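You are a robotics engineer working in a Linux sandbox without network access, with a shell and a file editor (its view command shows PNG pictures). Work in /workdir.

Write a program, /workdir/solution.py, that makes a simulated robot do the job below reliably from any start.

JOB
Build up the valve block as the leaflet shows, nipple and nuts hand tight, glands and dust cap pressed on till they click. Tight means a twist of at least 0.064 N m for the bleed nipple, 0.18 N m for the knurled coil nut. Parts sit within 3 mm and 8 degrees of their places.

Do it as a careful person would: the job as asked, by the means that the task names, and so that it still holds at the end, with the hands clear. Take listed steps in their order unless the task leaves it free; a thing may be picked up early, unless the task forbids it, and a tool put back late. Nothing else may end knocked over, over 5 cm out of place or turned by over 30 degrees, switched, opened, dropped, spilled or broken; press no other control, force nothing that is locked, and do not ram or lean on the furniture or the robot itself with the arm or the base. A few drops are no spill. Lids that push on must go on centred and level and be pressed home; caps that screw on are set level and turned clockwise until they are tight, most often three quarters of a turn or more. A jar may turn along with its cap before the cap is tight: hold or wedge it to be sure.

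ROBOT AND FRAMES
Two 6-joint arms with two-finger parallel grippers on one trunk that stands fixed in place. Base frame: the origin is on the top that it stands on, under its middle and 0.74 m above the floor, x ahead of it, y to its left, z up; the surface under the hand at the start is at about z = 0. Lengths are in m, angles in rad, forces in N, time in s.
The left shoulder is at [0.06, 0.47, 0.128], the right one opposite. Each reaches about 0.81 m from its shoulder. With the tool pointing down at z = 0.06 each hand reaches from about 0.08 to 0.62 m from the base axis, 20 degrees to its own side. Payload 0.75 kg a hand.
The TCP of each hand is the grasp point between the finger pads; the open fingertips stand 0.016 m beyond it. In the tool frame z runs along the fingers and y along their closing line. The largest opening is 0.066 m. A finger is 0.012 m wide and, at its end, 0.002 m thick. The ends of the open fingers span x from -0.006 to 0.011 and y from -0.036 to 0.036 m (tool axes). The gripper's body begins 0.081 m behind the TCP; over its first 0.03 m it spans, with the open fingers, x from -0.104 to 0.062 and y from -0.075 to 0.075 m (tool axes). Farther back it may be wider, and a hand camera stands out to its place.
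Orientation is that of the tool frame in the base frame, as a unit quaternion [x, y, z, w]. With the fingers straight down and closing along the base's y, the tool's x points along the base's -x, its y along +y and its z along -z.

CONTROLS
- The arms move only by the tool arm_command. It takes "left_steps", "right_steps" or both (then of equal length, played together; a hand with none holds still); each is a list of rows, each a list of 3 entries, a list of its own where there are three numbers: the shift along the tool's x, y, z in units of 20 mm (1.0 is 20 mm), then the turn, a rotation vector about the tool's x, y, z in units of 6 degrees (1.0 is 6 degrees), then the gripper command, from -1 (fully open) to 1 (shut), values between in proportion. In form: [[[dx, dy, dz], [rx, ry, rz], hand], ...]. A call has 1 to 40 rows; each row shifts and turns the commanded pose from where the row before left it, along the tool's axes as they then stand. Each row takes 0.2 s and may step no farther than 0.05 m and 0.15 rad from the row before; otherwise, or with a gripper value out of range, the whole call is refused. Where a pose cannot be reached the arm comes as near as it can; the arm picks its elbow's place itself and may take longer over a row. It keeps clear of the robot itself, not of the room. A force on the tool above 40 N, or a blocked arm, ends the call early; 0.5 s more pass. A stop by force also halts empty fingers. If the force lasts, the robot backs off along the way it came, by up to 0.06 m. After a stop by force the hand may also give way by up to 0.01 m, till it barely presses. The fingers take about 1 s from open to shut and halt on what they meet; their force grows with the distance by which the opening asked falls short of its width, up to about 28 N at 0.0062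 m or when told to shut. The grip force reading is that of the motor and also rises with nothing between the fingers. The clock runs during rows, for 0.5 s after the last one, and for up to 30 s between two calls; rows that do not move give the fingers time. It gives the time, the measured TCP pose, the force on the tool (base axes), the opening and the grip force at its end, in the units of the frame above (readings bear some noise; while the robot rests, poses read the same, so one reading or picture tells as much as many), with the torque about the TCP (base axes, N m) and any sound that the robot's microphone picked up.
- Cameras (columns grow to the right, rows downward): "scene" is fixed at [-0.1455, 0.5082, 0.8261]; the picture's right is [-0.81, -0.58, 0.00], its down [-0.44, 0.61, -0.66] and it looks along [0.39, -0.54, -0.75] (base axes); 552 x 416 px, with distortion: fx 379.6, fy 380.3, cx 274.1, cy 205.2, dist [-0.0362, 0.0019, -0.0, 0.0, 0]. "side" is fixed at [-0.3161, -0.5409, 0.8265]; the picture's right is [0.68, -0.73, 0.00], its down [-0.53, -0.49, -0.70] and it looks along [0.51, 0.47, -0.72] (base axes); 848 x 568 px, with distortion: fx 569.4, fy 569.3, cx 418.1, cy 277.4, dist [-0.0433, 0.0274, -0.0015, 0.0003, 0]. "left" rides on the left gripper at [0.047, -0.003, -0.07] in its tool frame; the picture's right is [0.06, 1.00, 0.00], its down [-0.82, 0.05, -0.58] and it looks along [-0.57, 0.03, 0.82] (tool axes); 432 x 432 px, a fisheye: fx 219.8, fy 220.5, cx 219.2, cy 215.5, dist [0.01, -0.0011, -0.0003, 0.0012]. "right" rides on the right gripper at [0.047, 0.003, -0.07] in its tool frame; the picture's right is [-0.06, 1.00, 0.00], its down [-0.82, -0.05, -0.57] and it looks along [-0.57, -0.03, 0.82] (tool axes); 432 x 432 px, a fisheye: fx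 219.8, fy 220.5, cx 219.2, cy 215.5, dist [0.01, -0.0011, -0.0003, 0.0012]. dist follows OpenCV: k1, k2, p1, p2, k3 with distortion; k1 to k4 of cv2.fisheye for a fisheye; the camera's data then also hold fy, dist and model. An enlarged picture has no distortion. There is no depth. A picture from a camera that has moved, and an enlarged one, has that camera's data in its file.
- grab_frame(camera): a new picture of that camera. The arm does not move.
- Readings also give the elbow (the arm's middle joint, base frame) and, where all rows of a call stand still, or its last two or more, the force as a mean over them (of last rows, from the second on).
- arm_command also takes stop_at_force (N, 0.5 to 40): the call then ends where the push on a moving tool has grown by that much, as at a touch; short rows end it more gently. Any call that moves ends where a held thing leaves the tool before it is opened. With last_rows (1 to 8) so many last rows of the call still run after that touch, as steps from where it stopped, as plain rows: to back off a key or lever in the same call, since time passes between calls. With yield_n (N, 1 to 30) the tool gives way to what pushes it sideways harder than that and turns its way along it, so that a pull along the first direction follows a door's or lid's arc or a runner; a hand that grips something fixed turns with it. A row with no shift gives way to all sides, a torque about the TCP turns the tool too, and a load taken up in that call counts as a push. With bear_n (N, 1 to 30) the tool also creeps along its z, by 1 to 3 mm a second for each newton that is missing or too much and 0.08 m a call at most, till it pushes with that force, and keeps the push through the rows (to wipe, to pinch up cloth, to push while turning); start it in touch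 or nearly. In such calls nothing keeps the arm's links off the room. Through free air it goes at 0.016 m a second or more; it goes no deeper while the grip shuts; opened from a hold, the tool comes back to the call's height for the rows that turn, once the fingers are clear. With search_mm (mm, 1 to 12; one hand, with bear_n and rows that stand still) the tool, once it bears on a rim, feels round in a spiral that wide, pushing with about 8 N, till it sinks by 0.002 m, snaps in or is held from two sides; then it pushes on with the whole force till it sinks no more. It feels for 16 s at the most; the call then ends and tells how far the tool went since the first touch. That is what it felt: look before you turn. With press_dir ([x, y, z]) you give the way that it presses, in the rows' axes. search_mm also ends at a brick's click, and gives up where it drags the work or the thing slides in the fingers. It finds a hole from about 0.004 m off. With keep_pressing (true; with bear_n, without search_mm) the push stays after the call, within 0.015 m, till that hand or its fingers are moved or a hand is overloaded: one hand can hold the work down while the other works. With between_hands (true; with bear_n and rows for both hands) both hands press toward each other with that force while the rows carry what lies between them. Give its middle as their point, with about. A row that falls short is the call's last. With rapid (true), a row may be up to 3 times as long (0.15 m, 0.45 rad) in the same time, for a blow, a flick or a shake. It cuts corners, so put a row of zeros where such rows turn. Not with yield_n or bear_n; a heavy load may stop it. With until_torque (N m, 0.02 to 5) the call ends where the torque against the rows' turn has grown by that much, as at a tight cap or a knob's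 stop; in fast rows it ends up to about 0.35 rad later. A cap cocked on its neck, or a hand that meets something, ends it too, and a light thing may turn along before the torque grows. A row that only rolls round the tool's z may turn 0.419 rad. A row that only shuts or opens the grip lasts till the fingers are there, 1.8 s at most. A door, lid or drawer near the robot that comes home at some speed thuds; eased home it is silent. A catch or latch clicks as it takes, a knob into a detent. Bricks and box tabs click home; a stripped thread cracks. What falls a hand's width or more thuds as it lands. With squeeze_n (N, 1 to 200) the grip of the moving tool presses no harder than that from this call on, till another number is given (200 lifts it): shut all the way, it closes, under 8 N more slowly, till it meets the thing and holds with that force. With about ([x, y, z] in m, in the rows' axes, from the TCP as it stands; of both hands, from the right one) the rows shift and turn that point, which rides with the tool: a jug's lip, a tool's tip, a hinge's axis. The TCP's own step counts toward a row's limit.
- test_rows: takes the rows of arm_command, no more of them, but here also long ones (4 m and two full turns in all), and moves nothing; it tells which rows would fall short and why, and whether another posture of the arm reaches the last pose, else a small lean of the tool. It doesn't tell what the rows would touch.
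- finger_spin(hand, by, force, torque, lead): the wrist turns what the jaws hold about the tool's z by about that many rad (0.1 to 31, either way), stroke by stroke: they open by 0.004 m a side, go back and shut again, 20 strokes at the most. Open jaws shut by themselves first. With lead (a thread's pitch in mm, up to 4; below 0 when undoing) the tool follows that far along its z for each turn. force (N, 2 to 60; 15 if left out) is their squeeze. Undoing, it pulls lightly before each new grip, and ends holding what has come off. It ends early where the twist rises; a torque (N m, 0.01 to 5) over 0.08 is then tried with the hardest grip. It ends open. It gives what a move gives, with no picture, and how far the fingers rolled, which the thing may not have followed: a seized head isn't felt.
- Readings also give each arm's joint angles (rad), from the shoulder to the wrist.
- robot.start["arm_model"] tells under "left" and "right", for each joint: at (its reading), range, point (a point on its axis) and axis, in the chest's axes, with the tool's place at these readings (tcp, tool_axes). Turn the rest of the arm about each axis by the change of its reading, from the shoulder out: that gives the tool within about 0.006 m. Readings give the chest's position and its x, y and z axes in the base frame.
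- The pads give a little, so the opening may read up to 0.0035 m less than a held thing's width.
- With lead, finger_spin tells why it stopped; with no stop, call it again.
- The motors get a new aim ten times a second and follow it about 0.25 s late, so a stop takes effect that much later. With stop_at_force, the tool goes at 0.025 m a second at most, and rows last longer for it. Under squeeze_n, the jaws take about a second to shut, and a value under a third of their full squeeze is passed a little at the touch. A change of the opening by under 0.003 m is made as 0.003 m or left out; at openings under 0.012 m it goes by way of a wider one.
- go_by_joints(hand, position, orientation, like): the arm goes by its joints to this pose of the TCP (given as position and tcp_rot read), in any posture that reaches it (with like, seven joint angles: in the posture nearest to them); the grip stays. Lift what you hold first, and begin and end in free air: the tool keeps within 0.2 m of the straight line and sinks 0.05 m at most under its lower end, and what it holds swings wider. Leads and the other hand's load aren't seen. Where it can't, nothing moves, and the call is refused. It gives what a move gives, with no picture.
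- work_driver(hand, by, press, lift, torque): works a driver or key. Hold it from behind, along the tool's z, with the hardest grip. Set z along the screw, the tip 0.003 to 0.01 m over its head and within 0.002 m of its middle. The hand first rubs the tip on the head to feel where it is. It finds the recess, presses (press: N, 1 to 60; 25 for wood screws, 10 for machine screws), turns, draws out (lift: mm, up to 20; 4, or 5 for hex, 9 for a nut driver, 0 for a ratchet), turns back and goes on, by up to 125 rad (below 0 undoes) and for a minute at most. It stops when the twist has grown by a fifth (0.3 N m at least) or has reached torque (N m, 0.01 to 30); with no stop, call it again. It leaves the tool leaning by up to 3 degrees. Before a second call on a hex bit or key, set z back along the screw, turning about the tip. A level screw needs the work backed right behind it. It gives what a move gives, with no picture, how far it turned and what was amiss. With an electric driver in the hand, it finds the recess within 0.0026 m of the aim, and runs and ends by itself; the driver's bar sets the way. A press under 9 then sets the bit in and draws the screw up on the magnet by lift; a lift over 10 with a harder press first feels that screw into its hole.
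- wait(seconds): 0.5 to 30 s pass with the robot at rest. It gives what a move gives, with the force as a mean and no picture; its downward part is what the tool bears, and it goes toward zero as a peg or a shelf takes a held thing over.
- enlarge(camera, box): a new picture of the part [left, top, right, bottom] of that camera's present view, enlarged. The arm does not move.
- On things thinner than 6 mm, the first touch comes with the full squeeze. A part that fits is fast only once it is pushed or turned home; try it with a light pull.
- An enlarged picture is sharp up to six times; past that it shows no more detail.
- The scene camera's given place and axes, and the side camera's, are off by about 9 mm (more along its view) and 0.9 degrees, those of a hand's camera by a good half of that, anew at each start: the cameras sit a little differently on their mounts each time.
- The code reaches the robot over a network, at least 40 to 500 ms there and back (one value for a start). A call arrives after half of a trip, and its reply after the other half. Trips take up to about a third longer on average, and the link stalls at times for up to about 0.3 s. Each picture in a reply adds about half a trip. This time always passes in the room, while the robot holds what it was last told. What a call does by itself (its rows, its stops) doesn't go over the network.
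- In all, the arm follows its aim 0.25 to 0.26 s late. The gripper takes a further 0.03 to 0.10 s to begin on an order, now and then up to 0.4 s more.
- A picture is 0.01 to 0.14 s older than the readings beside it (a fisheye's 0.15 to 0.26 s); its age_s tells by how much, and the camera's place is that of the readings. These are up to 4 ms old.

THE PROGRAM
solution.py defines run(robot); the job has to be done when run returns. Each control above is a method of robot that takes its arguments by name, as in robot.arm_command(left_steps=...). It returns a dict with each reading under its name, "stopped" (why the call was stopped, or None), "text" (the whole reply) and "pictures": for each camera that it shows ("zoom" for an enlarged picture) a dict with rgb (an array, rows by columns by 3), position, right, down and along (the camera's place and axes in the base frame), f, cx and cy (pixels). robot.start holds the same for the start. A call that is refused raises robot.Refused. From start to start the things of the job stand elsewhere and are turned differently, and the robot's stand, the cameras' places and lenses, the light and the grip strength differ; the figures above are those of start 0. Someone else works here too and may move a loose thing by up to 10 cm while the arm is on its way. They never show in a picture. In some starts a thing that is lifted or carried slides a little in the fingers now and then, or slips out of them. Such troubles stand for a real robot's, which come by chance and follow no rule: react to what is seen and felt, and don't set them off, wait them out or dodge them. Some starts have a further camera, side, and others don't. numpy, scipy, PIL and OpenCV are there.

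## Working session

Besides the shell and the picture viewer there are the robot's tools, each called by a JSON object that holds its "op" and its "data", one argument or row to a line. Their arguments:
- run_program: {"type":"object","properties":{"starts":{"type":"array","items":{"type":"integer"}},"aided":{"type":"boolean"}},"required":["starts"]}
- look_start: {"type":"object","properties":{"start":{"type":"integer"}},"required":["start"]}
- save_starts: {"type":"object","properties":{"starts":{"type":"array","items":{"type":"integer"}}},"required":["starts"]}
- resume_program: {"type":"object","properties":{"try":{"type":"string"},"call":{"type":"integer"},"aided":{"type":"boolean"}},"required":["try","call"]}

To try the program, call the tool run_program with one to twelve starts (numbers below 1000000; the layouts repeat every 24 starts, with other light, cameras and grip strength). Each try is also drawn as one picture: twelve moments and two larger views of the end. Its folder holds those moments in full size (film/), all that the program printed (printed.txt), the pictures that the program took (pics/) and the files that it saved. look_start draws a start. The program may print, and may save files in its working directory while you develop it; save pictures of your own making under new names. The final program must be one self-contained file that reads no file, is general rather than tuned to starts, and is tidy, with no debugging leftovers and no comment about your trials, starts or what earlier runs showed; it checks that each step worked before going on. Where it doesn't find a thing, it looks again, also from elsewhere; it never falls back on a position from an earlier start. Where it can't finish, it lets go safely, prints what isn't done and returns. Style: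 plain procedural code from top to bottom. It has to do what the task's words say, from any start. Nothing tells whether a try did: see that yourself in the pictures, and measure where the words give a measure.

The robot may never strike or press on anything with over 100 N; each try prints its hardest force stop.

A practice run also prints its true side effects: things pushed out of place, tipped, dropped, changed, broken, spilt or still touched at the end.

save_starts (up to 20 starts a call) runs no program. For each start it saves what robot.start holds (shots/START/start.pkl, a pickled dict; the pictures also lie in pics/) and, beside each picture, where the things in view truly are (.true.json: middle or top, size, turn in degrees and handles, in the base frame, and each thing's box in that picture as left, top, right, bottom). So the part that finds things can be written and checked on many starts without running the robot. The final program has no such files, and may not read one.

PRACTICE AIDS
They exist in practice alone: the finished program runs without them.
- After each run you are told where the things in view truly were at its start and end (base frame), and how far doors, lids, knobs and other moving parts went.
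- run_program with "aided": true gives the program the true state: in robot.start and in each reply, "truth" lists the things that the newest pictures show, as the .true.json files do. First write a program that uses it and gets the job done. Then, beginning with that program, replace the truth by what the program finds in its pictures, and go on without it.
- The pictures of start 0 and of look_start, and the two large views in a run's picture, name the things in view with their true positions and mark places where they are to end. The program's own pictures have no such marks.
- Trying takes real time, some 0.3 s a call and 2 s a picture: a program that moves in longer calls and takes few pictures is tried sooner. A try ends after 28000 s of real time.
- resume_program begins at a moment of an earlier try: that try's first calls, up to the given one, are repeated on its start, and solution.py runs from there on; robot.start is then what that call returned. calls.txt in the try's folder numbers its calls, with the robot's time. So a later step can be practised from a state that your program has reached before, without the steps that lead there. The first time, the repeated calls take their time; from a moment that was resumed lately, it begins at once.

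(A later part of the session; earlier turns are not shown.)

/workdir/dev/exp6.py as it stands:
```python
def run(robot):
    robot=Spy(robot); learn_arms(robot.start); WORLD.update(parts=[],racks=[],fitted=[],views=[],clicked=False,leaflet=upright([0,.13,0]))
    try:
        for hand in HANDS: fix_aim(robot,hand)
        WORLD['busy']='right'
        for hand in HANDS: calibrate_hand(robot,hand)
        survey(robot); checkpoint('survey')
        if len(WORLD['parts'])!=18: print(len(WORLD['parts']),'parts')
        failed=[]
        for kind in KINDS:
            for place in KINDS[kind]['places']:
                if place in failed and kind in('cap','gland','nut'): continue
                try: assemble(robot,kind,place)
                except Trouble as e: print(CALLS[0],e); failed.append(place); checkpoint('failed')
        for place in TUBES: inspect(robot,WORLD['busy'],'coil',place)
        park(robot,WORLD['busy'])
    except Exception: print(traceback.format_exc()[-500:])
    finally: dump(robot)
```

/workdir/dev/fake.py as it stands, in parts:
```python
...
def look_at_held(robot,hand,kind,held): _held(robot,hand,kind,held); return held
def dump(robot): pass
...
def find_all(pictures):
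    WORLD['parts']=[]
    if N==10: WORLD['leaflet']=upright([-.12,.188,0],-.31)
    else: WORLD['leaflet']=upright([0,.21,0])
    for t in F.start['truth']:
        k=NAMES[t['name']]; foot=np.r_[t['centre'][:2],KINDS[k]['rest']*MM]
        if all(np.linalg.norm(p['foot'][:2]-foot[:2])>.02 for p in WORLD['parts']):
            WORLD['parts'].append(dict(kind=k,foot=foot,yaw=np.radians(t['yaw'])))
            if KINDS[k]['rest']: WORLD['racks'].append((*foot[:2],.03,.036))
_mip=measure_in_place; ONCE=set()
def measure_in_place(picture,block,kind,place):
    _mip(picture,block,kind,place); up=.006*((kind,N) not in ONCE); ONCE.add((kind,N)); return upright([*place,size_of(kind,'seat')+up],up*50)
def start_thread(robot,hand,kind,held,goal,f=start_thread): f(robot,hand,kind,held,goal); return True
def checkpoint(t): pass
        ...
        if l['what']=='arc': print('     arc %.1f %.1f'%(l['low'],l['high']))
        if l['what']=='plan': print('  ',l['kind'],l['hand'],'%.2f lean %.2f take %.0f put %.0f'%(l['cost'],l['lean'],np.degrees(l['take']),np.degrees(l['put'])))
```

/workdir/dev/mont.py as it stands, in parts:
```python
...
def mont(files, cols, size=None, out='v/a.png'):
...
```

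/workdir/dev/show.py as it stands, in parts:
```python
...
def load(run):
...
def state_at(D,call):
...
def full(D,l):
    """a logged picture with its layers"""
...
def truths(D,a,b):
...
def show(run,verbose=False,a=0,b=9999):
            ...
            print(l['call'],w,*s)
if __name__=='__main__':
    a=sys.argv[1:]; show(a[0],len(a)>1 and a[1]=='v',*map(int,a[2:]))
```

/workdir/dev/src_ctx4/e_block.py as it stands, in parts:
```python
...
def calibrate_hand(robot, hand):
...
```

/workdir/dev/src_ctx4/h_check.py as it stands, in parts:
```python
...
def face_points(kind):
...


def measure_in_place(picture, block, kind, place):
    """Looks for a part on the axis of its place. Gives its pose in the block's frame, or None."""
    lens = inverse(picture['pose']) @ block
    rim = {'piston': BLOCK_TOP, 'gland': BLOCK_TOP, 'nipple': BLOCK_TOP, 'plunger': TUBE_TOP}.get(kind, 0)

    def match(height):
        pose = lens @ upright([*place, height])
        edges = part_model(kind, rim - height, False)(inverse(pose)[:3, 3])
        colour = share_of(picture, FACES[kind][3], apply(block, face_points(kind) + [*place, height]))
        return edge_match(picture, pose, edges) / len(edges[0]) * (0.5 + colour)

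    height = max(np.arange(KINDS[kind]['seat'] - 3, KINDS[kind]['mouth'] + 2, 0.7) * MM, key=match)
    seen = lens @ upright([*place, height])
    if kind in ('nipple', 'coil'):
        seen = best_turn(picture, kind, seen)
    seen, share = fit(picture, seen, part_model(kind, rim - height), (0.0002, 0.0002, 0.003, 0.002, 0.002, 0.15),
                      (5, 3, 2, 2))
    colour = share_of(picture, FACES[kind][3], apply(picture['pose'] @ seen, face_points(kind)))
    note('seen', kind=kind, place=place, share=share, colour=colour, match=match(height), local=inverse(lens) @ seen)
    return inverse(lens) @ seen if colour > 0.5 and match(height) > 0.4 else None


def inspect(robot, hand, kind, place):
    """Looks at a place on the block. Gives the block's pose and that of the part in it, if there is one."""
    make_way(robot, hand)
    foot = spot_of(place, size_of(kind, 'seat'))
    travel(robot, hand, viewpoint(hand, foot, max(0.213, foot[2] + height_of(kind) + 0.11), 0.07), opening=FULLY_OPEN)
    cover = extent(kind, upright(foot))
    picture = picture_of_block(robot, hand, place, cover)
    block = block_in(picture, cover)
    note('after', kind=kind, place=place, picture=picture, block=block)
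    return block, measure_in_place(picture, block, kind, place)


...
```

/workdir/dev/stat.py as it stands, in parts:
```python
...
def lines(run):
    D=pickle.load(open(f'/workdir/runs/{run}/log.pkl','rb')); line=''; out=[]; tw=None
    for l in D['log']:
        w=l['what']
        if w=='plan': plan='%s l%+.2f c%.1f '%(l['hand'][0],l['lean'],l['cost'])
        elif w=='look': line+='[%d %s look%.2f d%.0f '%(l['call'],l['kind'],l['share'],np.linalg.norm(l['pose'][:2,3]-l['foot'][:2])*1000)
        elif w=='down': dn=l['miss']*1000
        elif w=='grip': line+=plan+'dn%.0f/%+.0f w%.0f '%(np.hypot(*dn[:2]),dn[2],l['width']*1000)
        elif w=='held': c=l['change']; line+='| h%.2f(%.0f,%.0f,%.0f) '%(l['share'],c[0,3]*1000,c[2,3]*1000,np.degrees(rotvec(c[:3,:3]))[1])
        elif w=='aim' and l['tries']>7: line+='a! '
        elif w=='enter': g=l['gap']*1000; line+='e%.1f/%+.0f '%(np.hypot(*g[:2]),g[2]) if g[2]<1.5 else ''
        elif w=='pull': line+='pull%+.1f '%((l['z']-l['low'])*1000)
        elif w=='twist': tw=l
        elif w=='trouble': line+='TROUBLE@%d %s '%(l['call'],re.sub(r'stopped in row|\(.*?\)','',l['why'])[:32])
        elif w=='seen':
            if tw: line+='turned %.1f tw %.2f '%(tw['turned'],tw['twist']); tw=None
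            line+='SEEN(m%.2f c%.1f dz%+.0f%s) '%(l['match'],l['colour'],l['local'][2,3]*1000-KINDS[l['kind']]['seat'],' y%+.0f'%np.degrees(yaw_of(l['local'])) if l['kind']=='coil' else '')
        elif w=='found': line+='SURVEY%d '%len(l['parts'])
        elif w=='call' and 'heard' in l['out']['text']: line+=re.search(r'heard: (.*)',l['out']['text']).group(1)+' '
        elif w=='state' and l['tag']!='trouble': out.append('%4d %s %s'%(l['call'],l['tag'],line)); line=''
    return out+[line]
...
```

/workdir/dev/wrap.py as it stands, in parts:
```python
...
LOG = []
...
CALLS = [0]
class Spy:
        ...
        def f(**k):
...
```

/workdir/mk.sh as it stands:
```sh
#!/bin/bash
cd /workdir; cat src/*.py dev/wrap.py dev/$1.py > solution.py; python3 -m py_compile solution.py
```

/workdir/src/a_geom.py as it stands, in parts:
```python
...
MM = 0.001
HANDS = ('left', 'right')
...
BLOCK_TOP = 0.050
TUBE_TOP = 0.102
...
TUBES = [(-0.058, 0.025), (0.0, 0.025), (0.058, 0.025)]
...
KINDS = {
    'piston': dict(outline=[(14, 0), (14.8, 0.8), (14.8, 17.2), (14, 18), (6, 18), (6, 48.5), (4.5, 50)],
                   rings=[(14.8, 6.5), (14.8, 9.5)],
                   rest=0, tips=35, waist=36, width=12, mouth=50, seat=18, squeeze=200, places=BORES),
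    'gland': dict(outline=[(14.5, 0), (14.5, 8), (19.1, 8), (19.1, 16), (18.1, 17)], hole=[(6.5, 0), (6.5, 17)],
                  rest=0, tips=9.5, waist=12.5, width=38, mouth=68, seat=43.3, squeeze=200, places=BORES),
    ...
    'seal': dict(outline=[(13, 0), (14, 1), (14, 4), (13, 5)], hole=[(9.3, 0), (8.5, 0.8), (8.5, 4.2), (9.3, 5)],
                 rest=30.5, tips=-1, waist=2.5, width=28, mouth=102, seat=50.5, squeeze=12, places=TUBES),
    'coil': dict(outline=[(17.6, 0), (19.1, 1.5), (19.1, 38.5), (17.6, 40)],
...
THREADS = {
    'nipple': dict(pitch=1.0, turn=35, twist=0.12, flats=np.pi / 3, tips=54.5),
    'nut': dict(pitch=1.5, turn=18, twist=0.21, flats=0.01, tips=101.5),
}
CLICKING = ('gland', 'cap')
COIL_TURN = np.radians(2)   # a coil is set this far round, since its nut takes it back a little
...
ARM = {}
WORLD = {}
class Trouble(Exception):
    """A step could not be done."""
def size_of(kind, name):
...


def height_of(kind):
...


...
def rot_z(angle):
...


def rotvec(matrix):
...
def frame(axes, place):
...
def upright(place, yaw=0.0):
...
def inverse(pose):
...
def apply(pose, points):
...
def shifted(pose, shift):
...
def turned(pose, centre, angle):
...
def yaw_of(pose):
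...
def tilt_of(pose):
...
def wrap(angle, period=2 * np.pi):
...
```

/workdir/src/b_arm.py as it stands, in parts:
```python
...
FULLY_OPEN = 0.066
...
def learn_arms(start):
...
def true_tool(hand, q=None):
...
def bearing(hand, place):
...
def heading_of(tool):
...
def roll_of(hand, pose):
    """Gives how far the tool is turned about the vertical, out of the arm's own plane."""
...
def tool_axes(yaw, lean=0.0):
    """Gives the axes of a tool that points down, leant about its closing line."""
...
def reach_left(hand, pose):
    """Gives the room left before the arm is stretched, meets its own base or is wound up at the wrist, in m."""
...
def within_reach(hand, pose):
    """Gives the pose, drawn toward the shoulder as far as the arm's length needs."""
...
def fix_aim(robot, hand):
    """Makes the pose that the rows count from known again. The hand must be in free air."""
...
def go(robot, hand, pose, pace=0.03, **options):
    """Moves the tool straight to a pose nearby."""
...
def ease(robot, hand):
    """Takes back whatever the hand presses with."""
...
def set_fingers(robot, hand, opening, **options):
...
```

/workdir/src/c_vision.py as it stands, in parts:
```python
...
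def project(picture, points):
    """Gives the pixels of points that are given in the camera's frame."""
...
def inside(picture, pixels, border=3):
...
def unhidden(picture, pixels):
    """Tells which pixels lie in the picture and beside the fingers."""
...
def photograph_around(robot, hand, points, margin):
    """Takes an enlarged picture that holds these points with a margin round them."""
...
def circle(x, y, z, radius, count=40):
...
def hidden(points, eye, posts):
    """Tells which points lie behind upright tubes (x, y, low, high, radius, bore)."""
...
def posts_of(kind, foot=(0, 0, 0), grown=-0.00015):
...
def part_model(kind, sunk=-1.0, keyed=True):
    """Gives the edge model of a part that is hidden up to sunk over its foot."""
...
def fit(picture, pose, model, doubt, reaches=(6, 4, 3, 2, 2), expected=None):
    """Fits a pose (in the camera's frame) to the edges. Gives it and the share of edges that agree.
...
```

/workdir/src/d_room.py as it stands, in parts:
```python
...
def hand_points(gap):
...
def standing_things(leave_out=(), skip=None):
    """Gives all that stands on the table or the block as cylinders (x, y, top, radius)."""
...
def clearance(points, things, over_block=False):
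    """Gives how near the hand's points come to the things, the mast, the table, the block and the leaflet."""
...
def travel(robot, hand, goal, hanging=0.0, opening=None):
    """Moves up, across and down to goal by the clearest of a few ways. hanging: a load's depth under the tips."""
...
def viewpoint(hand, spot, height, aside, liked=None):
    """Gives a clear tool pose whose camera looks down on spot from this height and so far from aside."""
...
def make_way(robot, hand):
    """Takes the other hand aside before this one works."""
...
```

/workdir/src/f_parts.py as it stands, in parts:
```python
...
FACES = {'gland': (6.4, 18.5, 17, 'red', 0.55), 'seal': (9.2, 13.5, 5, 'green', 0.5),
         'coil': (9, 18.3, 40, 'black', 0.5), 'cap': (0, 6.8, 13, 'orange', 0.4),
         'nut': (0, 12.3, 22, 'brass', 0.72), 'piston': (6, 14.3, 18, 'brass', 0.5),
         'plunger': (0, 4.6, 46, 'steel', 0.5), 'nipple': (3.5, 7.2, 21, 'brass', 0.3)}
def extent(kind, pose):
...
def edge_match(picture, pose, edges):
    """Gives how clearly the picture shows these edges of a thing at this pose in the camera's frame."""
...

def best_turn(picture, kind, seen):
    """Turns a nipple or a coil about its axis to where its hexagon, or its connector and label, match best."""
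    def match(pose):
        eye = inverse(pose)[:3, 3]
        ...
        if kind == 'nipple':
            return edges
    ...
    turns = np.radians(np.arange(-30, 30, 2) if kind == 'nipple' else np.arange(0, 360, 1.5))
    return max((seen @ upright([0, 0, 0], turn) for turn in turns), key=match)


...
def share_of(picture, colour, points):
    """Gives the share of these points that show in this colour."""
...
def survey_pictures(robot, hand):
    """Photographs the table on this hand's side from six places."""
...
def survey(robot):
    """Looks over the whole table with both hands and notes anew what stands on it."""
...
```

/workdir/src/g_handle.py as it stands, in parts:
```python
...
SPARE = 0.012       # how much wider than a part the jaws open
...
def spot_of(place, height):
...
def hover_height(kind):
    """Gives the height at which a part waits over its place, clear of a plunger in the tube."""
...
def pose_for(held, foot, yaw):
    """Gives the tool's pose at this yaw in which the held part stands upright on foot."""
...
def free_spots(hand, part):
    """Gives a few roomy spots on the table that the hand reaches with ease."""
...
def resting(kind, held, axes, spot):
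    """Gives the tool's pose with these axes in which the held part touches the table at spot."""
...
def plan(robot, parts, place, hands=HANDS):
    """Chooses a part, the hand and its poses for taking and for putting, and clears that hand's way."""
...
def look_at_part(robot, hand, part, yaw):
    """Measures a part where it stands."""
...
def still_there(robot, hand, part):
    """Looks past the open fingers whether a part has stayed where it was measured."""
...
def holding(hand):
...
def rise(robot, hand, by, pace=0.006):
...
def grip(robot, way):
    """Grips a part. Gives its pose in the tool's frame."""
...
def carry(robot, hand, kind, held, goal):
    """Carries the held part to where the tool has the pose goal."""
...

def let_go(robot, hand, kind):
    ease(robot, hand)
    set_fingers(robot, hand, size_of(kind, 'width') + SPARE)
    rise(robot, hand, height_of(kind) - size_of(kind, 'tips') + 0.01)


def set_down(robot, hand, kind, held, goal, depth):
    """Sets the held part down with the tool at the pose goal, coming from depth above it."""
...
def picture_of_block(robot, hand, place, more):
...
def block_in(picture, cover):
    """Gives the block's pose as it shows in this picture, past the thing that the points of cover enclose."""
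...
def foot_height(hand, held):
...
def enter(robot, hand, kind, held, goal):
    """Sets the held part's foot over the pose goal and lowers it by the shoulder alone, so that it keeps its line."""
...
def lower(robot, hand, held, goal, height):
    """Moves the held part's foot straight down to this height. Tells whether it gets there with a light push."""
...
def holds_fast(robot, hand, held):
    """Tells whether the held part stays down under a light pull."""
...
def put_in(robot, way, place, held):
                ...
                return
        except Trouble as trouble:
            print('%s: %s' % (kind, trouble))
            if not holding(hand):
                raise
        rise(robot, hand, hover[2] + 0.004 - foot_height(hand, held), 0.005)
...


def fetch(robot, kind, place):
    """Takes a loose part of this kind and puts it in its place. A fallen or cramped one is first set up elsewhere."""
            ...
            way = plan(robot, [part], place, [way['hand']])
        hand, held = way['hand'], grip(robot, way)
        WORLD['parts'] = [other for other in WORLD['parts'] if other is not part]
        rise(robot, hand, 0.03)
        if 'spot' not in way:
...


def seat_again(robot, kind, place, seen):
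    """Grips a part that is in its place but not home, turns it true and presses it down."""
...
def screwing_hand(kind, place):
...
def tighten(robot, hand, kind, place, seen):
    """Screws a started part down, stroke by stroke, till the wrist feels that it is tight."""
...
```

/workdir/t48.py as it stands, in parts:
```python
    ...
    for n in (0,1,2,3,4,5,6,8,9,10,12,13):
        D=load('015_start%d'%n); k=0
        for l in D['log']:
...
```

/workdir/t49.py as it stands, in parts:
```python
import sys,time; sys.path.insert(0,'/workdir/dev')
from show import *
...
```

```bash
cd /workdir; cat > t50.py <<'EOF'
import sys; sys.path.insert(0,'/workdir/dev')
from show import *
from mont import mont
import os
if not os.path.exists('after.pkl'):
    A=[]
    for n in (0,1,2,3,4,5,6,8,9,10,12,13):
        D=load('015_start%d'%n)
        for l in D['log']:
            if l['what']=='after':
                state_at(D,l['call']); p=full(D,l); p.pop('soft'); A.append(dict(n=n,call=l['call'],kind=l['kind'],place=l['place'],block=l['block'],fitted=l['fitted'],picture=p,truth=truths(D,l['call']-1,l['call']),wb=WORLD['block']))
    pickle.dump(A,open('after.pkl','wb'))
A=pickle.load(open('after.pkl','rb'))
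def soft(a):
    p=dict(a['picture']); p['soft']=cv2.GaussianBlur(np.sqrt(p['rgb'].astype(np.float32))*16,(0,0),0.9); return p
if __name__=='__main__':
  R=[]
  for a in A:
    if a['kind'] not in('plunger','cap'): continue
    p=soft(a); lens=inverse(p['pose'])@a['block']
    for tube in TUBES:
        px=project(p,apply(lens,[[*tube,.102],[*tube,.112]]))
        if not (inside(p,px,15).all() and unhidden(p,px).all()): continue
        there=('plunger',tube) in a['fitted'] or (a['kind']=='plunger' and a['place']==tube and (a['n'],tube)!=(10,None))
        pose=lens@upright([*tube,.066]); eye=inverse(pose)[:3,3]
        e=part_model('plunger',.037,False)(eye); m1=edge_match(p,pose,e)/len(e[0])
        c=circle(0,0,.036,.0055,48); hid=hidden(c[0],eye,posts_of('plunger',grown=-.0006)); e2=(c[0][hid],c[1][hid]); m2=edge_match(p,pose,e2)/len(e2[0])
        top=circle(0,0,.046,.0046,48); far=top[0][:,:2]@eye[:2]<0; m3=edge_match(p,pose,(top[0][far],top[1][far]))/far.sum()
        u=px.mean(0).astype(int); crop=cv2.getRectSubPix(p['rgb'][...,::-1].copy(),(90,90),tuple(map(float,u)))
        R.append((there,m1,m2,m3,a['n'],a['call'],crop,a['place']==tube))
  for th in (False,True):
    r=[x for x in R if x[0]==th]; V=np.array([x[1:4] for x in r]); print(th,len(r)); print(np.percentile(np.c_[V,V[:,2]-V[:,1]],[0,3,10,50,90,97,100],axis=0).T.round(2).tolist())
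  r=sorted([x for x in R if x[0]],key=lambda x:x[3]-x[2])[:10]+sorted([x for x in R if not x[0]],key=lambda x:x[2]-x[3])[:10]
  ims=[]
  for x in r:
    im=cv2.resize(x[6],(180,180)); cv2.putText(im,'%d:%d %d'%(x[4],x[5],x[7]),(2,14),0,.5,(0,255,255),1); cv2.putText(im,'%.2f %.2f %.2f'%x[1:4],(2,174),0,.5,(0,255,255),1); ims.append(im)
  mont(ims,10,170)
EOF
python3 t50.py
```

```text
Traceback (most recent call last):
  File "/workdir/t50.py", line 27, in <module>
    c=circle(0,0,.036,.0055,48); hid=hidden(c[0],eye,posts_of('plunger',grown=-.0006)); e2=(c[0][hid],c[1][hid]); m2=edge_match(p,pose,e2)/len(e2[0])
                                                                                                                     ~~~~~~~~~~~~~~~~~~~~~^~~~~~~~~~~
ZeroDivisionError: division by zero
```

View /workdir/v/a.png

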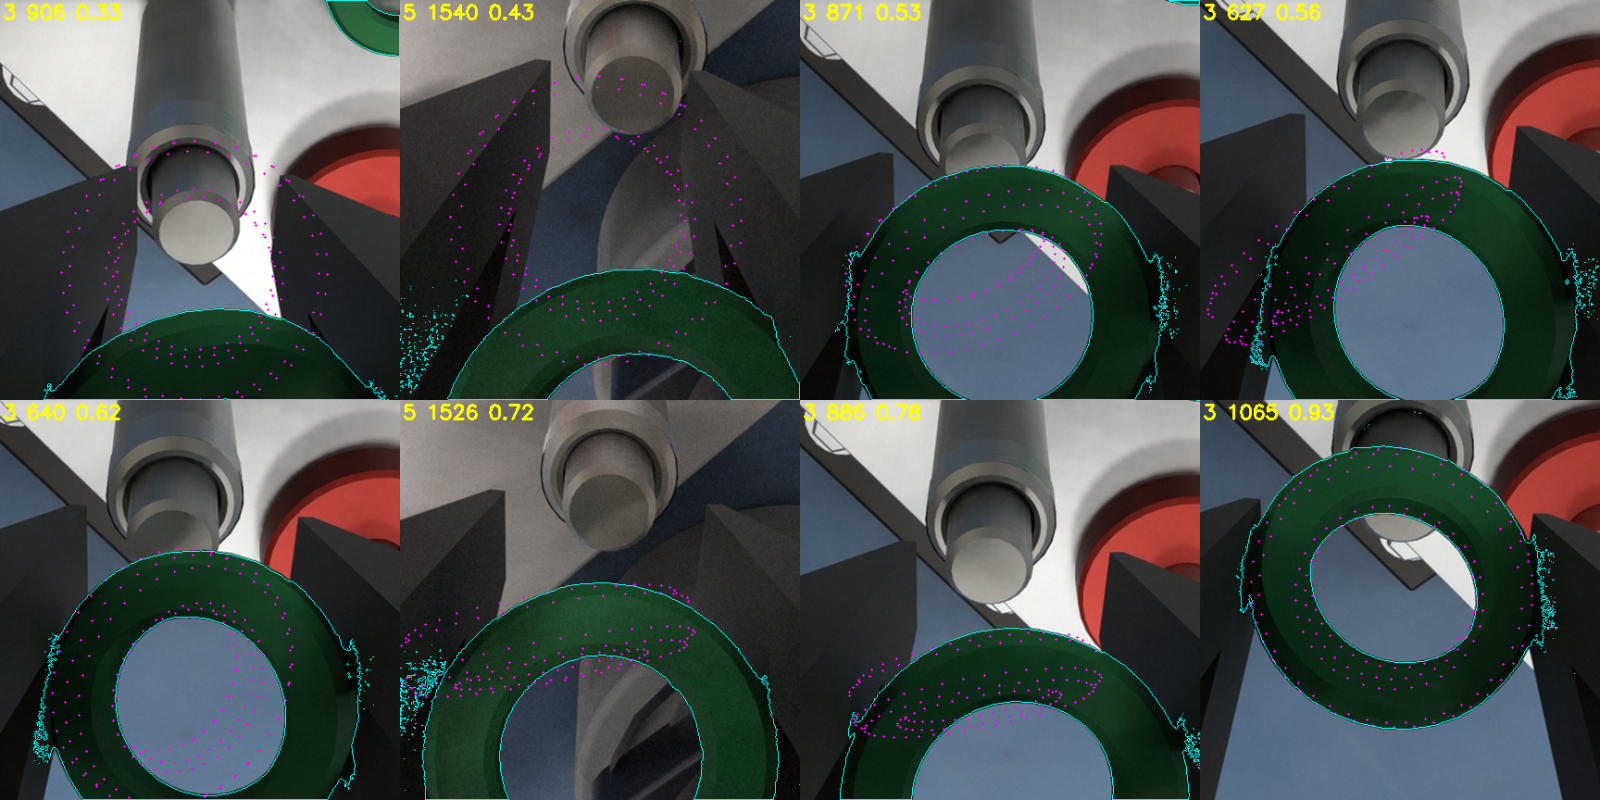

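```bash
cd /workdir; sed -i 's|m2=edge_match(p,pose,e2)/len(e2\[0\])|m2=edge_match(p,pose,e2)/len(e2[0]) if hid.sum()>3 else np.nan|; s|        top=circle|        if np.isnan(m2): continue\n        top=circle|' t50.py; python3 t50.py
```

```text
False 26
[[0.12, 0.13, 0.14, 0.28, 0.53, 0.59, 0.73], [0.93, 0.95, 0.97, 1.0, 1.0, 1.0, 1.0], [0.01, 0.02, 0.04, 0.33, 0.82, 0.87, 0.89], [-0.99, -0.98, -0.96, -0.67, -0.17, -0.12, -0.09]]
True 69
[[0.06, 0.11, 0.13, 0.74, 0.87, 0.92, 0.99], [0.03, 0.06, 0.07, 0.16, 1.0, 1.0, 1.0], [0.02, 0.13, 0.16, 0.76, 0.91, 0.96, 1.0], [-0.98, -0.86, -0.83, 0.45, 0.78, 0.82, 0.84]]
```

View /workdir/v/a.png

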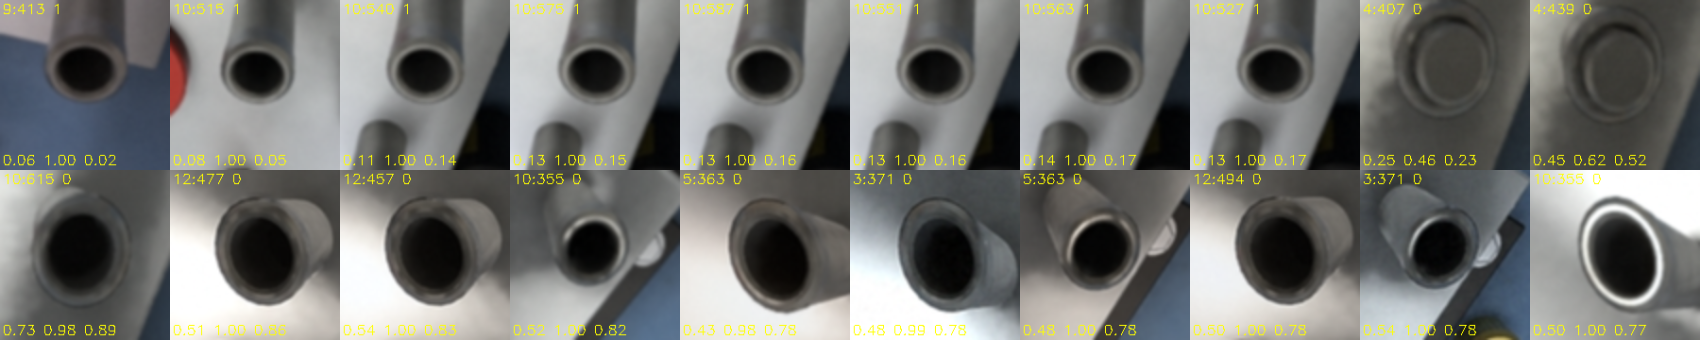

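```bash
cd /workdir; python3 - <<'EOF'
from dev.sub import *
sub('src/f_parts.py',
'''def best_turn(picture, kind, seen):
    """Turns a nipple or a coil about its axis to where its hexagon, or its connector and label, match best."""''',
'''def best_turn(picture, kind, seen, trust=0.0):
    """Turns a nipple or a coil about its axis to where its hexagon, or its connector and label, match best.

    trust is a head start for the turns close to the given one.
    """''',
"""    return max((seen @ upright([0, 0, 0], turn) for turn in turns), key=match)""",
"""    turn = max(turns, key=lambda turn: match(seen @ upright([0, 0, 0], turn)) + trust * np.exp(-(wrap(turn) / 0.2) ** 2))
    return seen @ upright([0, 0, 0], turn)""")
cut('src/h_check.py','def measure_in_place','def inspect(','''def tube_is_empty(picture, tube):
    """Tells whether that part of a tube's inner rim shows which a plunger would hide. tube: its pose."""
    points, directions = circle(0, 0, TUBE_TOP, 0.0055, 48)
    seen = inverse(picture['pose']) @ tube
    far = hidden(points, inverse(seen)[:3, 3], posts_of('plunger', (0, 0, size_of('plunger', 'seat')), -0.0006))
    return edge_match(picture, seen, (points[far], directions[far])) >= 0.8 * far.sum()


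def measure_in_place(picture, block, kind, place, known=False):
    """Looks for a part on the axis of its place. Gives its pose in the block's frame, or None."""
    lens, seat = inverse(picture['pose']) @ block, size_of(kind, 'seat')
    rim = {'piston': BLOCK_TOP, 'gland': BLOCK_TOP, 'nipple': BLOCK_TOP, 'plunger': TUBE_TOP}.get(kind, 0)

    def match(height):
        pose = lens @ upright([*place, height])
        edges = part_model(kind, rim - height, False)(inverse(pose)[:3, 3])
        colour = share_of(picture, FACES[kind][3], apply(block, face_points(kind) + [*place, height]))
        head_start = 0.15 * (kind not in THREADS and abs(height - seat) < 0.002)
        return edge_match(picture, pose, edges) / len(edges[0]) * (0.5 + colour) + head_start

    height = seat if known else max(np.arange(seat - 0.003, size_of(kind, 'mouth') + 0.002, 0.0007), key=match)
    seen = lens @ upright([*place, height])
    if kind in ('nipple', 'coil'):
        seen = best_turn(picture, kind, seen, 0.5 * (kind == 'coil'))
    seen, share = fit(picture, seen, part_model(kind, rim - height), (0.0002, 0.0002, 0.003, 0.002, 0.002, 0.1), (5, 3, 2, 2))
    colour = share_of(picture, FACES[kind][3], apply(picture['pose'] @ seen, face_points(kind)))
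    note('seen', kind=kind, place=place, share=share, colour=colour, match=match(height), local=inverse(lens) @ seen)
    if kind == 'plunger':
        there = not tube_is_empty(picture, block @ upright([*place, 0]))
    else:
        there = known or colour > 0.5 and match(height) > 0.4
    return inverse(lens) @ seen if there else None


''')
EOF
cat > t51.py <<'EOF'
from t50 import *
import collections
NOTE=[]
def note(w,**k): NOTE.append(k)
import show; show.note=note
R=collections.defaultdict(list)
for a in A:
    if a['kind'] not in sys.argv[1:]: continue
    p=soft(a); WORLD['fitted']=a['fitted']; WORLD['block']=a['wb']; kind=a['kind']
    known=(kind,a['place']) in a['fitted']
    loc=measure_in_place(p,a['block'],kind,a['place'],known)
    spot=spot_of(a['place'],0); T=[t for t in a['truth'] if t['kind']==kind and np.hypot(*(t['centre'][:2]-spot[:2]))<.015]
    s='%d:%d '%(a['n'],a['call'])
    if loc is None: s+='none'+('!' if T else '')
    else:
        s+='z%+.0f'%(loc[2,3]*1000-KINDS[kind]['seat'])
        if not T: s+='?'
        else:
            s+='(%+.0f)'%(T[0]['centre'][2]*1000-height_of(kind)*500-KINDS[kind]['seat'])
            if kind=='coil': ty=np.degrees(wrap(np.radians(T[0]['yaw'])-np.sign(yaw_of(a['wb']))*np.pi/2)); s+=' y%+.0f(%+.0f)%s'%(np.degrees(yaw_of(loc)),ty,'k'*known)
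    R[kind].append(s)
for k,v in R.items(): print(k,' | '.join(v))
EOF
python3 t51.py plunger coil
```

```text
plunger 0:380 z+0(+0) | 0:406 z+1(+0) | 0:442 z+1(+0) | 1:418 z-0(+0) | 1:449 z+0(+0) | 1:478 z-1(+0) | 2:395 z+0(+0) | 2:424 z+0(+0) | 2:460 z+0(+0) | 3:402 z+1(+0) | 3:428 z+1(+0) | 3:462 z-3(+0) | 4:377 z-0(+0) | 4:407 z-3(+0) | 4:439 z-4(+0) | 5:390 z+1(+0) | 5:419 z+1(+0) | 5:451 z+1(+0) | 6:425 z-1(+0) | 6:454 z-0(+0) | 6:487 z+0(+0) | 8:371 z+1(+0) | 8:401 z+1(+0) | 8:432 z+1(+0) | 9:376 z+1(+0) | 9:408 z+0(+0) | 9:413 none | 10:389 z+1(+0) | 10:515 none | 10:527 none | 10:540 none | 10:551 none | 10:563 none | 10:575 none | 10:587 none | 10:615 z+2(+0) | 12:546 z+1(+0) | 12:576 z+0(+0) | 12:610 z+1(+0) | 13:420 z+1(+0) | 13:457 z+0(+0) | 13:489 z+2(+0)
coil 0:597 z+1(+0) y+2(+1) | 0:612 z-0(+0) y-167(-167) | 0:626 z-0(+0) y+3(+2) | 0:665 z+1(+0) y+1(+0) | 0:681 z-1(+0) y+180(+179) | 0:694 z-1(+0) y-1(-1) | 0:759 z+0(+0) y+2(+2) | 0:775 z+1(+0) y+175(+176) | 0:789 z-1(+0) y+0(+0) | 0:1001 z-2(+0) y+1(+1)k | 0:1003 z+0(+0) y-5(-3)k | 0:1005 z+1(+0) y-2(+0)k | 1:612 z+0(+0) y+3(+5) | 1:627 z+1(+0) y+136(+134) | 1:641 z+0(+0) y+150(+145) | 1:654 z+2(+0) y+154(+151) | 1:668 z-0(+0) y+51(+52) | 1:683 z-0(+0) y+2(+1) | 1:699 z+1(+0) y-175(-165) | 1:731 z-1(+0) y+0(+0) | 1:761 z-1(+0) y-1(-1) | 1:978 z-1(+0) y-165(-165) | 1:980 z-1(+0) y-0(-1)k | 1:982 z-0(+0) y-6(-3)k | 2:615 z-0(+0) y+2(+1) | 2:649 z+0(+0) y-0(+2) | 2:664 z+0(+0) y+101(+102) | 2:679 z-1(+0) y-1(+0) | 2:694 z+1(+0) y+101(+103) | 2:707 z-0(+0) y+1(+2) | 2:725 z+0(+0) y+102(+103) | 2:740 z-1(+0) y-2(-1) | 2:769 z-1(+0) y-1(-1) | 2:984 z-1(+0) y+1(-2)k | 2:986 z-0(+0) y-1(-1) | 2:988 z-1(+0) y-5(-4)k | 3:1214 z-4(-5) y+0(-1) | 3:1245 z+0(-1) y+1(+1) | 3:1276 z-3(-5) y-3(+0) | 3:1278 z-1(-5) y-9(-1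)k | 3:1280 z-1(-1) y-2(+1)k | 3:1282 z-2(-5) y-3(+0)k | 4:846 z-1(+0) y+2(+3) | 4:884 z-0(+0) y+2(+3) | 4:958 z+2(+0) y+0(-1) | 4:1276 z+1(+0) y+1(+1)k | 4:1278 z-0(+0) y+1(+2)k | 4:1280 z-0(+0) y-0(-2)k | 5:1847 z-4(-5) y+1(+1) | 5:1880 z+2(+0) y+3(+1) | 5:1910 z+1(+0) y+1(+1) | 5:2139 z-1(-5) y-4(+1)k | 5:2141 z+3(+0) y-3(-1)k | 5:2143 z+3(+0) y-3(-1)k | 6:627 z+1(+0) y-0(+1) | 6:643 z-0(+0) y-169(-167) | 6:656 z-0(+0) y+3(+2) | 6:675 none | 6:731 z+1(+0) y+1(+2) | 6:762 z+2(+0) y-1(-1) | 6:777 z-0(+0) y+178(+178) | 6:792 z+1(+0) y+0(+0) | 6:805 z-0(+0) y+163(+163) | 6:819 z+0(+0) y-6(-6) | 6:833 z-0(+0) y+0(+0) | 6:847 z-0(+0) y+176(+175) | 6:1070 z-0(+0) y+1(+0)k | 6:1072 z-1(+0) y-1(-1)k | 6:1074 z-0(+0) y+176(+175) | 8:594 z+1(+0) y+2(+1) | 8:628 z+1(+0) y+3(+3) | 8:731 none | 8:860 none | 8:989 none | 8:1139 z-5(-5) y-0(+0) | 8:1154 z-4(-5) y-1(+1) | 8:1170 z-4(-5) y+4(+1) | 8:1184 z-3(-5) y+4(+2) | 8:1402 z-1(+0) y+1(-1)k | 8:1404 z+1(+0) y+1(+0)k | 8:1406 z-2(-5) y+1(+2) | 9:577 z+0(+0) y+2(+1) | 9:593 z+1(+0) y+8(+10) | 9:608 z-0(+0) y+2(+2) | 9:624 z+1(+0) y+0(+3) | 9:655 z-1(+0) y-0(+0) | 9:784 z-1(+0) y+1(+1) | 9:799 z+0(+0) y+1(+2) | 9:815 z+0(+0) y+4(+6) | 9:1030 z+2(+0) y-0(+0)k | 9:1032 z+1(+0) y-6(-2)k | 9:1034 z+1(+0) y+4(+6)k | 10:747 z+0(+0) y+2(+2) | 10:763 z+0(+0) y+10(+12) | 10:779 z+1(+0) y+139(+139) | 10:794 z+1(+0) y-1(-1) | 10:825 z+2(+0) y-0(+2) | 10:841 z+1(+0) y+99(+100) | 10:854 z+0(+0) y+1(+2) | 10:869 z+0(+0) y+98(+100) | 10:884 z-0(+0) y-0(+1) | 10:915 z+1(+0) y+1(+3) | 10:1136 z-1(+0) y+0(-3)k | 10:1138 z-0(+0) y-0(+1)k | 10:1140 z-1(+0) y+0(+1)k | 12:777 z-0(+0) y+2(+1) | 12:810 z+0(+0) y+0(+3) | 12:839 z-1(+0) y+0(+0) | 12:1181 z-0(+0) y+2(-4)k | 12:1183 z+0(+0) y-1(+0)k | 12:1185 z+0(+0) y-5(-3)k | 13:688 z+2(+0) y-1(+1) | 13:725 z+2(+0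) y-2(+0) | 13:741 z-0(+0) y+100(+101) | 13:756 z+1(+0) y-0(+1) | 13:771 z-0(+0) y+98(+100) | 13:786 z-0(+0) y-0(+1) | 13:816 z+1(+0) y-0(+0) | 13:1289 z-1(+0) y+12(+12)k | 13:1291 z+0(+0) y-1(-1)k | 13:1293 z-1(+0) y-3(-2)k
```

```bash
cd /workdir; python3 - <<'EOF'
from dev.sub import *
cut('src/h_check.py','def inspect(',None,'''def look_at_place(robot, hand, kind, place, known, yaw=None):
    foot = spot_of(place, size_of(kind, 'seat'))
    travel(robot, hand, viewpoint(hand, foot, max(0.213, foot[2] + height_of(kind) + 0.11), 0.07, yaw), opening=FULLY_OPEN)
    fix_aim(robot, hand)
    cover = extent(kind, upright(foot))
    picture = picture_of_block(robot, hand, place, cover)
    block = block_in(picture, cover)
    note('after', kind=kind, place=place, picture=picture, block=block)
    return block, measure_in_place(picture, block, kind, place, known)


def is_square(seen, middle):
    return abs(wrap(yaw_of(seen) - middle)) < np.radians(5)


def inspect(robot, hand, kind, place, known=False):
    """Looks at a place on the block, from a second side too if the part seems to be missing or turned.

    Gives the block's pose and that of the part in it, if there is one.
    """
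    make_way(robot, hand)
    block, seen = look_at_place(robot, hand, kind, place, known)
    if seen is None or kind == 'coil' and not is_square(seen, COIL_TURN * (not known)):
        first, tool = seen, true_tool(hand)
        yaw = heading_of(tool) - np.copysign(1.6, roll_of(hand, tool))
        block, seen = look_at_place(robot, hand, kind, place, known, yaw)
        if first is not None and seen is not None and abs(wrap(yaw_of(first) - yaw_of(seen))) < 0.25:
            seen = seen @ upright([0, 0, 0], wrap(yaw_of(first) - yaw_of(seen)) / 2)
    return block, seen


def is_home(kind, seen, slack):
    square = kind != 'coil' or is_square(seen, COIL_TURN)
    fast = WORLD['fast'] or kind not in (*THREADS, *CLICKING)
    return square and fast and seen[2, 3] < size_of(kind, 'seat') + slack


# ---------------------------------------------------------------- the job

def come_free(robot, kind):
    """Frees the working hand and lifts it. A loose part that it still holds is set down on the table."""
    hand = WORLD['busy']
    ease(robot, hand)
    if holding(hand) and WORLD.get('held') is not None:
        held, spots = WORLD['held'], free_spots(hand, None)
        rise(robot, hand, 0.03)
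        if spots:
            axes = rot_z(bearing(hand, spots[0]) - heading_of(true_tool(hand))) @ true_tool(hand)[:3, :3]
            set_down(robot, hand, kind, held, resting(kind, held, axes, spots[0]), 0.015)
    set_fingers(robot, hand, ARM[hand]['reply'][hand + '_opening'] + SPARE)
    rise(robot, hand, 0.03)


def assemble(robot, kind, place):
    """Fits a part, looks whether it is home and goes on from what is seen till it is."""
    seen, slack = None, 0.0035
    for _ in range(9):
        try:
            if seen is None:
                WORLD['fast'], WORLD['turned'] = False, 0.0
                fetch(robot, kind, place)
            elif kind in THREADS:
                tighten(robot, WORLD['busy'], kind, place, block @ seen)
                slack = 0.005
            else:
                seat_again(robot, kind, place, block @ seen)
                slack = 0.005
        except Trouble as trouble:
            print('%s: %s' % (kind, trouble))
            note('trouble', kind=kind, why=str(trouble)); checkpoint('trouble')
            come_free(robot, kind)
        hand = screwing_hand(kind, place) if kind in THREADS and not WORLD['fast'] else WORLD['busy']
        block, seen = inspect(robot, hand, kind, place)
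        if seen is None:
            survey(robot)
        elif is_home(kind, seen, slack):
            WORLD['fitted'].append((kind, place))
            checkpoint(kind)
            return
    raise Trouble('the %s could not be fitted' % kind)
''')
sub('src/g_handle.py',"""        hand, held = way['hand'], grip(robot, way)
        WORLD['parts'] =""","""        hand, held = way['hand'], grip(robot, way)
        WORLD['held'] = held
        WORLD['parts'] =""",
"""def let_go(robot, hand, kind):
""","""def let_go(robot, hand, kind):
    WORLD['held'] = None
""",
"""        except Trouble as trouble:
            print('%s: %s' % (kind, trouble))
            if not holding(hand):""","""        except Trouble as trouble:
            print('%s: %s' % (kind, trouble))
            note('trouble', kind=kind, why=str(trouble))
            if not holding(hand):""")
sub('src/a_geom.py',"seat=50.5, squeeze=12","seat=50.5, squeeze=200")
sub('dev/fake.py',"p['foot'][:2]-foot[:2]","p['pose'][:2,3]-foot[:2]","dict(kind=k,foot=foot,yaw=np.radians(t['yaw']))","dict(kind=k,pose=upright(foot,np.radians(t['yaw'])),ground=0.)",
"def measure_in_place(picture,block,kind,place):\n    _mip(picture,block,kind,place);","def still_there(robot,hand,part,f=still_there): f(robot,hand,part); return True\ndef measure_in_place(picture,block,kind,place,known=False):\n    _mip(picture,block,kind,place);",
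"def start_thread(robot,hand,kind,held,goal,f=start_thread): f(robot,hand,kind,held,goal); return True","def holds_fast(robot,hand,held,f=holds_fast): f(robot,hand,held); return True",
"'%.2f lean %.2f take %.0f put %.0f'%(l['cost'],l['lean'],np.degrees(l['take']),np.degrees(l['put'])))","'%.2f lean %.2f take %.0f put %.0f'%(l['cost'],l['take'][2,0],np.degrees(roll_of(l['hand'],l['take'])),np.degrees(roll_of(l['hand'],l['put']))),l.get('spot',''))")
sub('dev/exp6.py',"inspect(robot,WORLD['busy'],'coil',place)","inspect(robot,WORLD['busy'],'coil',place,True)")
sub('dev/stat.py',"plan='%s l%+.2f c%.1f '%(l['hand'][0],l['lean'],l['cost'])","plan='%s l%+.2f c%.1f %s'%(l['hand'][0],l['lean'] if 'lean' in l else l['take'][2,0],l['cost'],'MOVE ' if 'spot' in l else '')")
EOF
./mk.sh exp6; timeout 550 python3 dev/fake.py 0 8 2>&1 | grep -v Warn | awk 'NR<400' | grep -v '^  *ret\|^  *note\|^  *bare' | cut -c1-150 | awk '/start|LIMIT|Trace|Error|File|coil|could|\[/' | head -60
```

```text
start 0 sim 1697 real 37 views 20
   coil right 0.39 lean 0.00 take -19 put -33 
   coil right 0.39 lean 0.00 take -19 put -33 
   coil right 1.30 lean 0.12 take 13 put -29 
   coil right 1.30 lean 0.12 take 13 put -29 
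   coil right 2.99 lean 0.37 take -72 put -78 
   coil right 2.99 lean 0.37 take -72 put -78 
start 8 sim 1702 real 40 views 20
   coil right 0.41 lean 0.00 take -47 put -34 
   coil right 0.41 lean 0.00 take -47 put -34 
   coil right 1.27 lean 0.00 take -74 put -32 
   coil right 1.27 lean 0.00 take -74 put -32 
   coil right 3.00 lean 0.25 take -32 put -27 
   coil right 3.00 lean 0.25 take -32 put -27 
```

```bash
cd /workdir; cat > dev/exp8.py <<'EOF'
def seal_trials(robot,place,offsets):
    kind='seal'; parts=[p for p in WORLD['parts'] if p['kind']==kind]
    way=plan(robot,parts,place); part=way['part']; hand=way['hand']
    look_at_part(robot,hand,part,heading_of(way['take'])); way=plan(robot,[part],place,[hand]); held=grip(robot,way)
    WORLD['parts']=[p for p in WORLD['parts'] if p is not part]; rise(robot,hand,.03); yaw=heading_of(way['put']); hover=spot_of(place,hover_height(kind))
    carry(robot,hand,kind,held,pose_for(held,hover,yaw)); held=look_at_held(robot,hand,kind,held)
    for dx,dy in offsets:
        if tilt_of(np.diag([-1,1,-1])@held[:3,:3]@np.eye(3))>.5 or held[2,3]<.006: break
        block=block_in(picture_of_block(robot,hand,place,spot_of(place,0)),extent(kind,true_tool(hand)@held))
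        mouth=apply(block,[*place,.102])+true_tool(hand)[:3,:3]@[dx*MM,dy*MM,0]; goal=pose_for(held,mouth,yaw)@held
        e=enter(robot,hand,kind,held,goal); gap=true_tool(hand)[:3,:3].T@((true_tool(hand)@held)[:3,3]-apply(block,[*place,.102]))
        l=e and lower(robot,hand,held,goal,.091); z=foot_height(hand,held); F=ARM[hand]['reply'][hand+'_force'][2]
        new=look_at_held(robot,hand,kind,held); c=inverse(held)@new
        note('trial',asked=np.array([dx,dy])*MM,gap=gap,entered=e,lowered=l,z=z,F=F,move=new[:3,3]-held[:3,3],turn=rotvec(new[:3,:3]@held[:3,:3].T)*.0573,roll=roll_of(hand,true_tool(hand)))
        held=new; rise(robot,hand,hover[2]+.003-foot_height(hand,held),.005); go(robot,hand,within_reach(hand,pose_for(held,hover+[0,0,.003],yaw)),.005); fix_aim(robot,hand)
        held=look_at_held(robot,hand,kind,held)
    return hand,held
def drop(robot,hand,rng):
    for _ in range(50):
        spot=spot_of((rng.uniform(.0,.26)*(1 if apply(inverse(WORLD['block']),ARM[hand]['shoulder'])[0]>0 else -1),rng.uniform(-.1,.08)),rng.uniform(.12,.17))
        pose=frame(tool_axes(bearing(hand,spot)+rng.uniform(-1,1),rng.uniform(-.2,.2)),spot)
        if reach_left(hand,pose)>.01 and clearance(apply(pose,hand_points(.06)),standing_things())>.015: break
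    travel(robot,hand,shifted(pose,[0,.03*ARM[hand]['side'],0]),.035); go(robot,hand,pose,.005,opening=.06); WORLD['held']=None
def run(robot):
    robot=Spy(robot); learn_arms(robot.start); WORLD.update(parts=[],racks=[],fitted=[],views=[],clicked=False,leaflet=upright([0,.13,0]))
    rng=np.random.default_rng(int(abs(robot.start['left_position'][0]*1e5+robot.start['right_position'][1]*1e6)))
    try:
        for hand in HANDS: fix_aim(robot,hand)
        WORLD['busy']='right'
        for hand in HANDS: calibrate_hand(robot,hand)
        survey(robot); checkpoint('survey')
        for place,offs,sq in ((TUBES[0],[(0,0),(.7,0),(-.7,0),(0,1.3),(1.3,0),(-1.3,0)],200),(TUBES[2],[(0,0),(0,-1.3),(-1.3,0),(1.3,0),(0,2),(2,0)],200)):
            KINDS['seal']['squeeze']=sq
            try: hand,held=seal_trials(robot,place,offs)
            except Trouble as e: print(CALLS[0],e); hand=WORLD['busy']; rise(robot,hand,.04)
            if place==TUBES[0]: drop(robot,hand,rng)
            else: set_fingers(robot,hand,.04); rise(robot,hand,.03)
        for kind in ('nut','coil','plunger','piston','gland','cap','nipple'):
            try:
                place=KINDS[kind]['places'][0]; way=plan(robot,[p for p in WORLD['parts'] if p['kind']==kind],place); part=way['part']; hand=way['hand']
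                look_at_part(robot,hand,part,heading_of(way['take'])); way=plan(robot,[part],place,[hand]); held=grip(robot,way)
                WORLD['parts']=[p for p in WORLD['parts'] if p is not part]; rise(robot,hand,.03); drop(robot,hand,rng)
            except Trouble as e: print(CALLS[0],kind,e); come_free(robot,kind)
        checkpoint('dropped'); old=list(WORLD['parts']); c0=len(LOG)
        pictures=[p for hand in sorted(HANDS,key=lambda h:h!=WORLD['busy']) for p in survey_pictures(robot,hand)]
        checkpoint('surveyed'); T=[]
        for l in LOG[c0:]:
            if l['what']=='call':
                for t in l['out'].get('truth') or []:
                    if all(np.hypot(*(t['centre'][:2]-p['pose'][:2,3]))>.008 or t.get('tilt',0)>20 for p in old) and all(np.linalg.norm(np.array(t['centre'])-u['centre'])>.004 for u in T) and max(t['size'])<.07: T.append(t)
        for t in sorted(T,key=lambda t:t['centre'][1]*-ARM[WORLD['busy']]['side']):
            c=np.array(t['centre']); hand='left' if c[1]>0 else 'right'
            if c[2]<-.01: continue
            make_way(robot,hand)
            for roll in (-1.2,1.2):
                travel(robot,hand,viewpoint(hand,c,.213+max(0,c[2]-.04),.06,bearing(hand,c)+roll),opening=FULLY_OPEN)
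                note('close',picture=photograph_around(robot,hand,c[None],.05),truth=t,hand=hand)
        checkpoint('end')
    except Exception: print(traceback.format_exc()[-500:])
    finally: dump(robot)
EOF
./mk.sh exp8; timeout 500 python3 dev/fake.py 0 2>&1 | grep -v Warn | tail -22 | cut -c1-160
```

```text
start 0 sim 634 real 19 views 20
   seal right 0.76 lean 0.00 take -137 put -149 
   seal right 0.26 lean 0.00 take -137 put -149 
   seal right 0.54 lean 0.00 take 35 put -10 
   seal right 0.54 lean 0.00 take 35 put -10 
   nut right 0.18 lean 0.00 take 3 put 46 
   nut right 0.18 lean 0.00 take 3 put 46 
   coil right 0.32 lean 0.00 take -19 put -33 
   coil right 0.32 lean 0.00 take -19 put -33 
   plunger left 0.61 lean 0.00 take -55 put -49 
   plunger left 0.11 lean 0.00 take -55 put -49 
   piston left 0.21 lean 0.00 take 70 put 77 
   piston left 0.21 lean 0.00 take 70 put 77 
   gland left 0.24 lean 0.00 take 36 put 62 
   gland left 0.24 lean 0.00 take 36 put 62 
   cap left 0.47 lean 0.00 take -20 put -85 
   cap left 0.47 lean 0.00 take -20 put -85 
   nipple left 0.55 lean 0.00 take -25 put -70 
   nipple left 0.55 lean 0.00 take -25 put -70 
```

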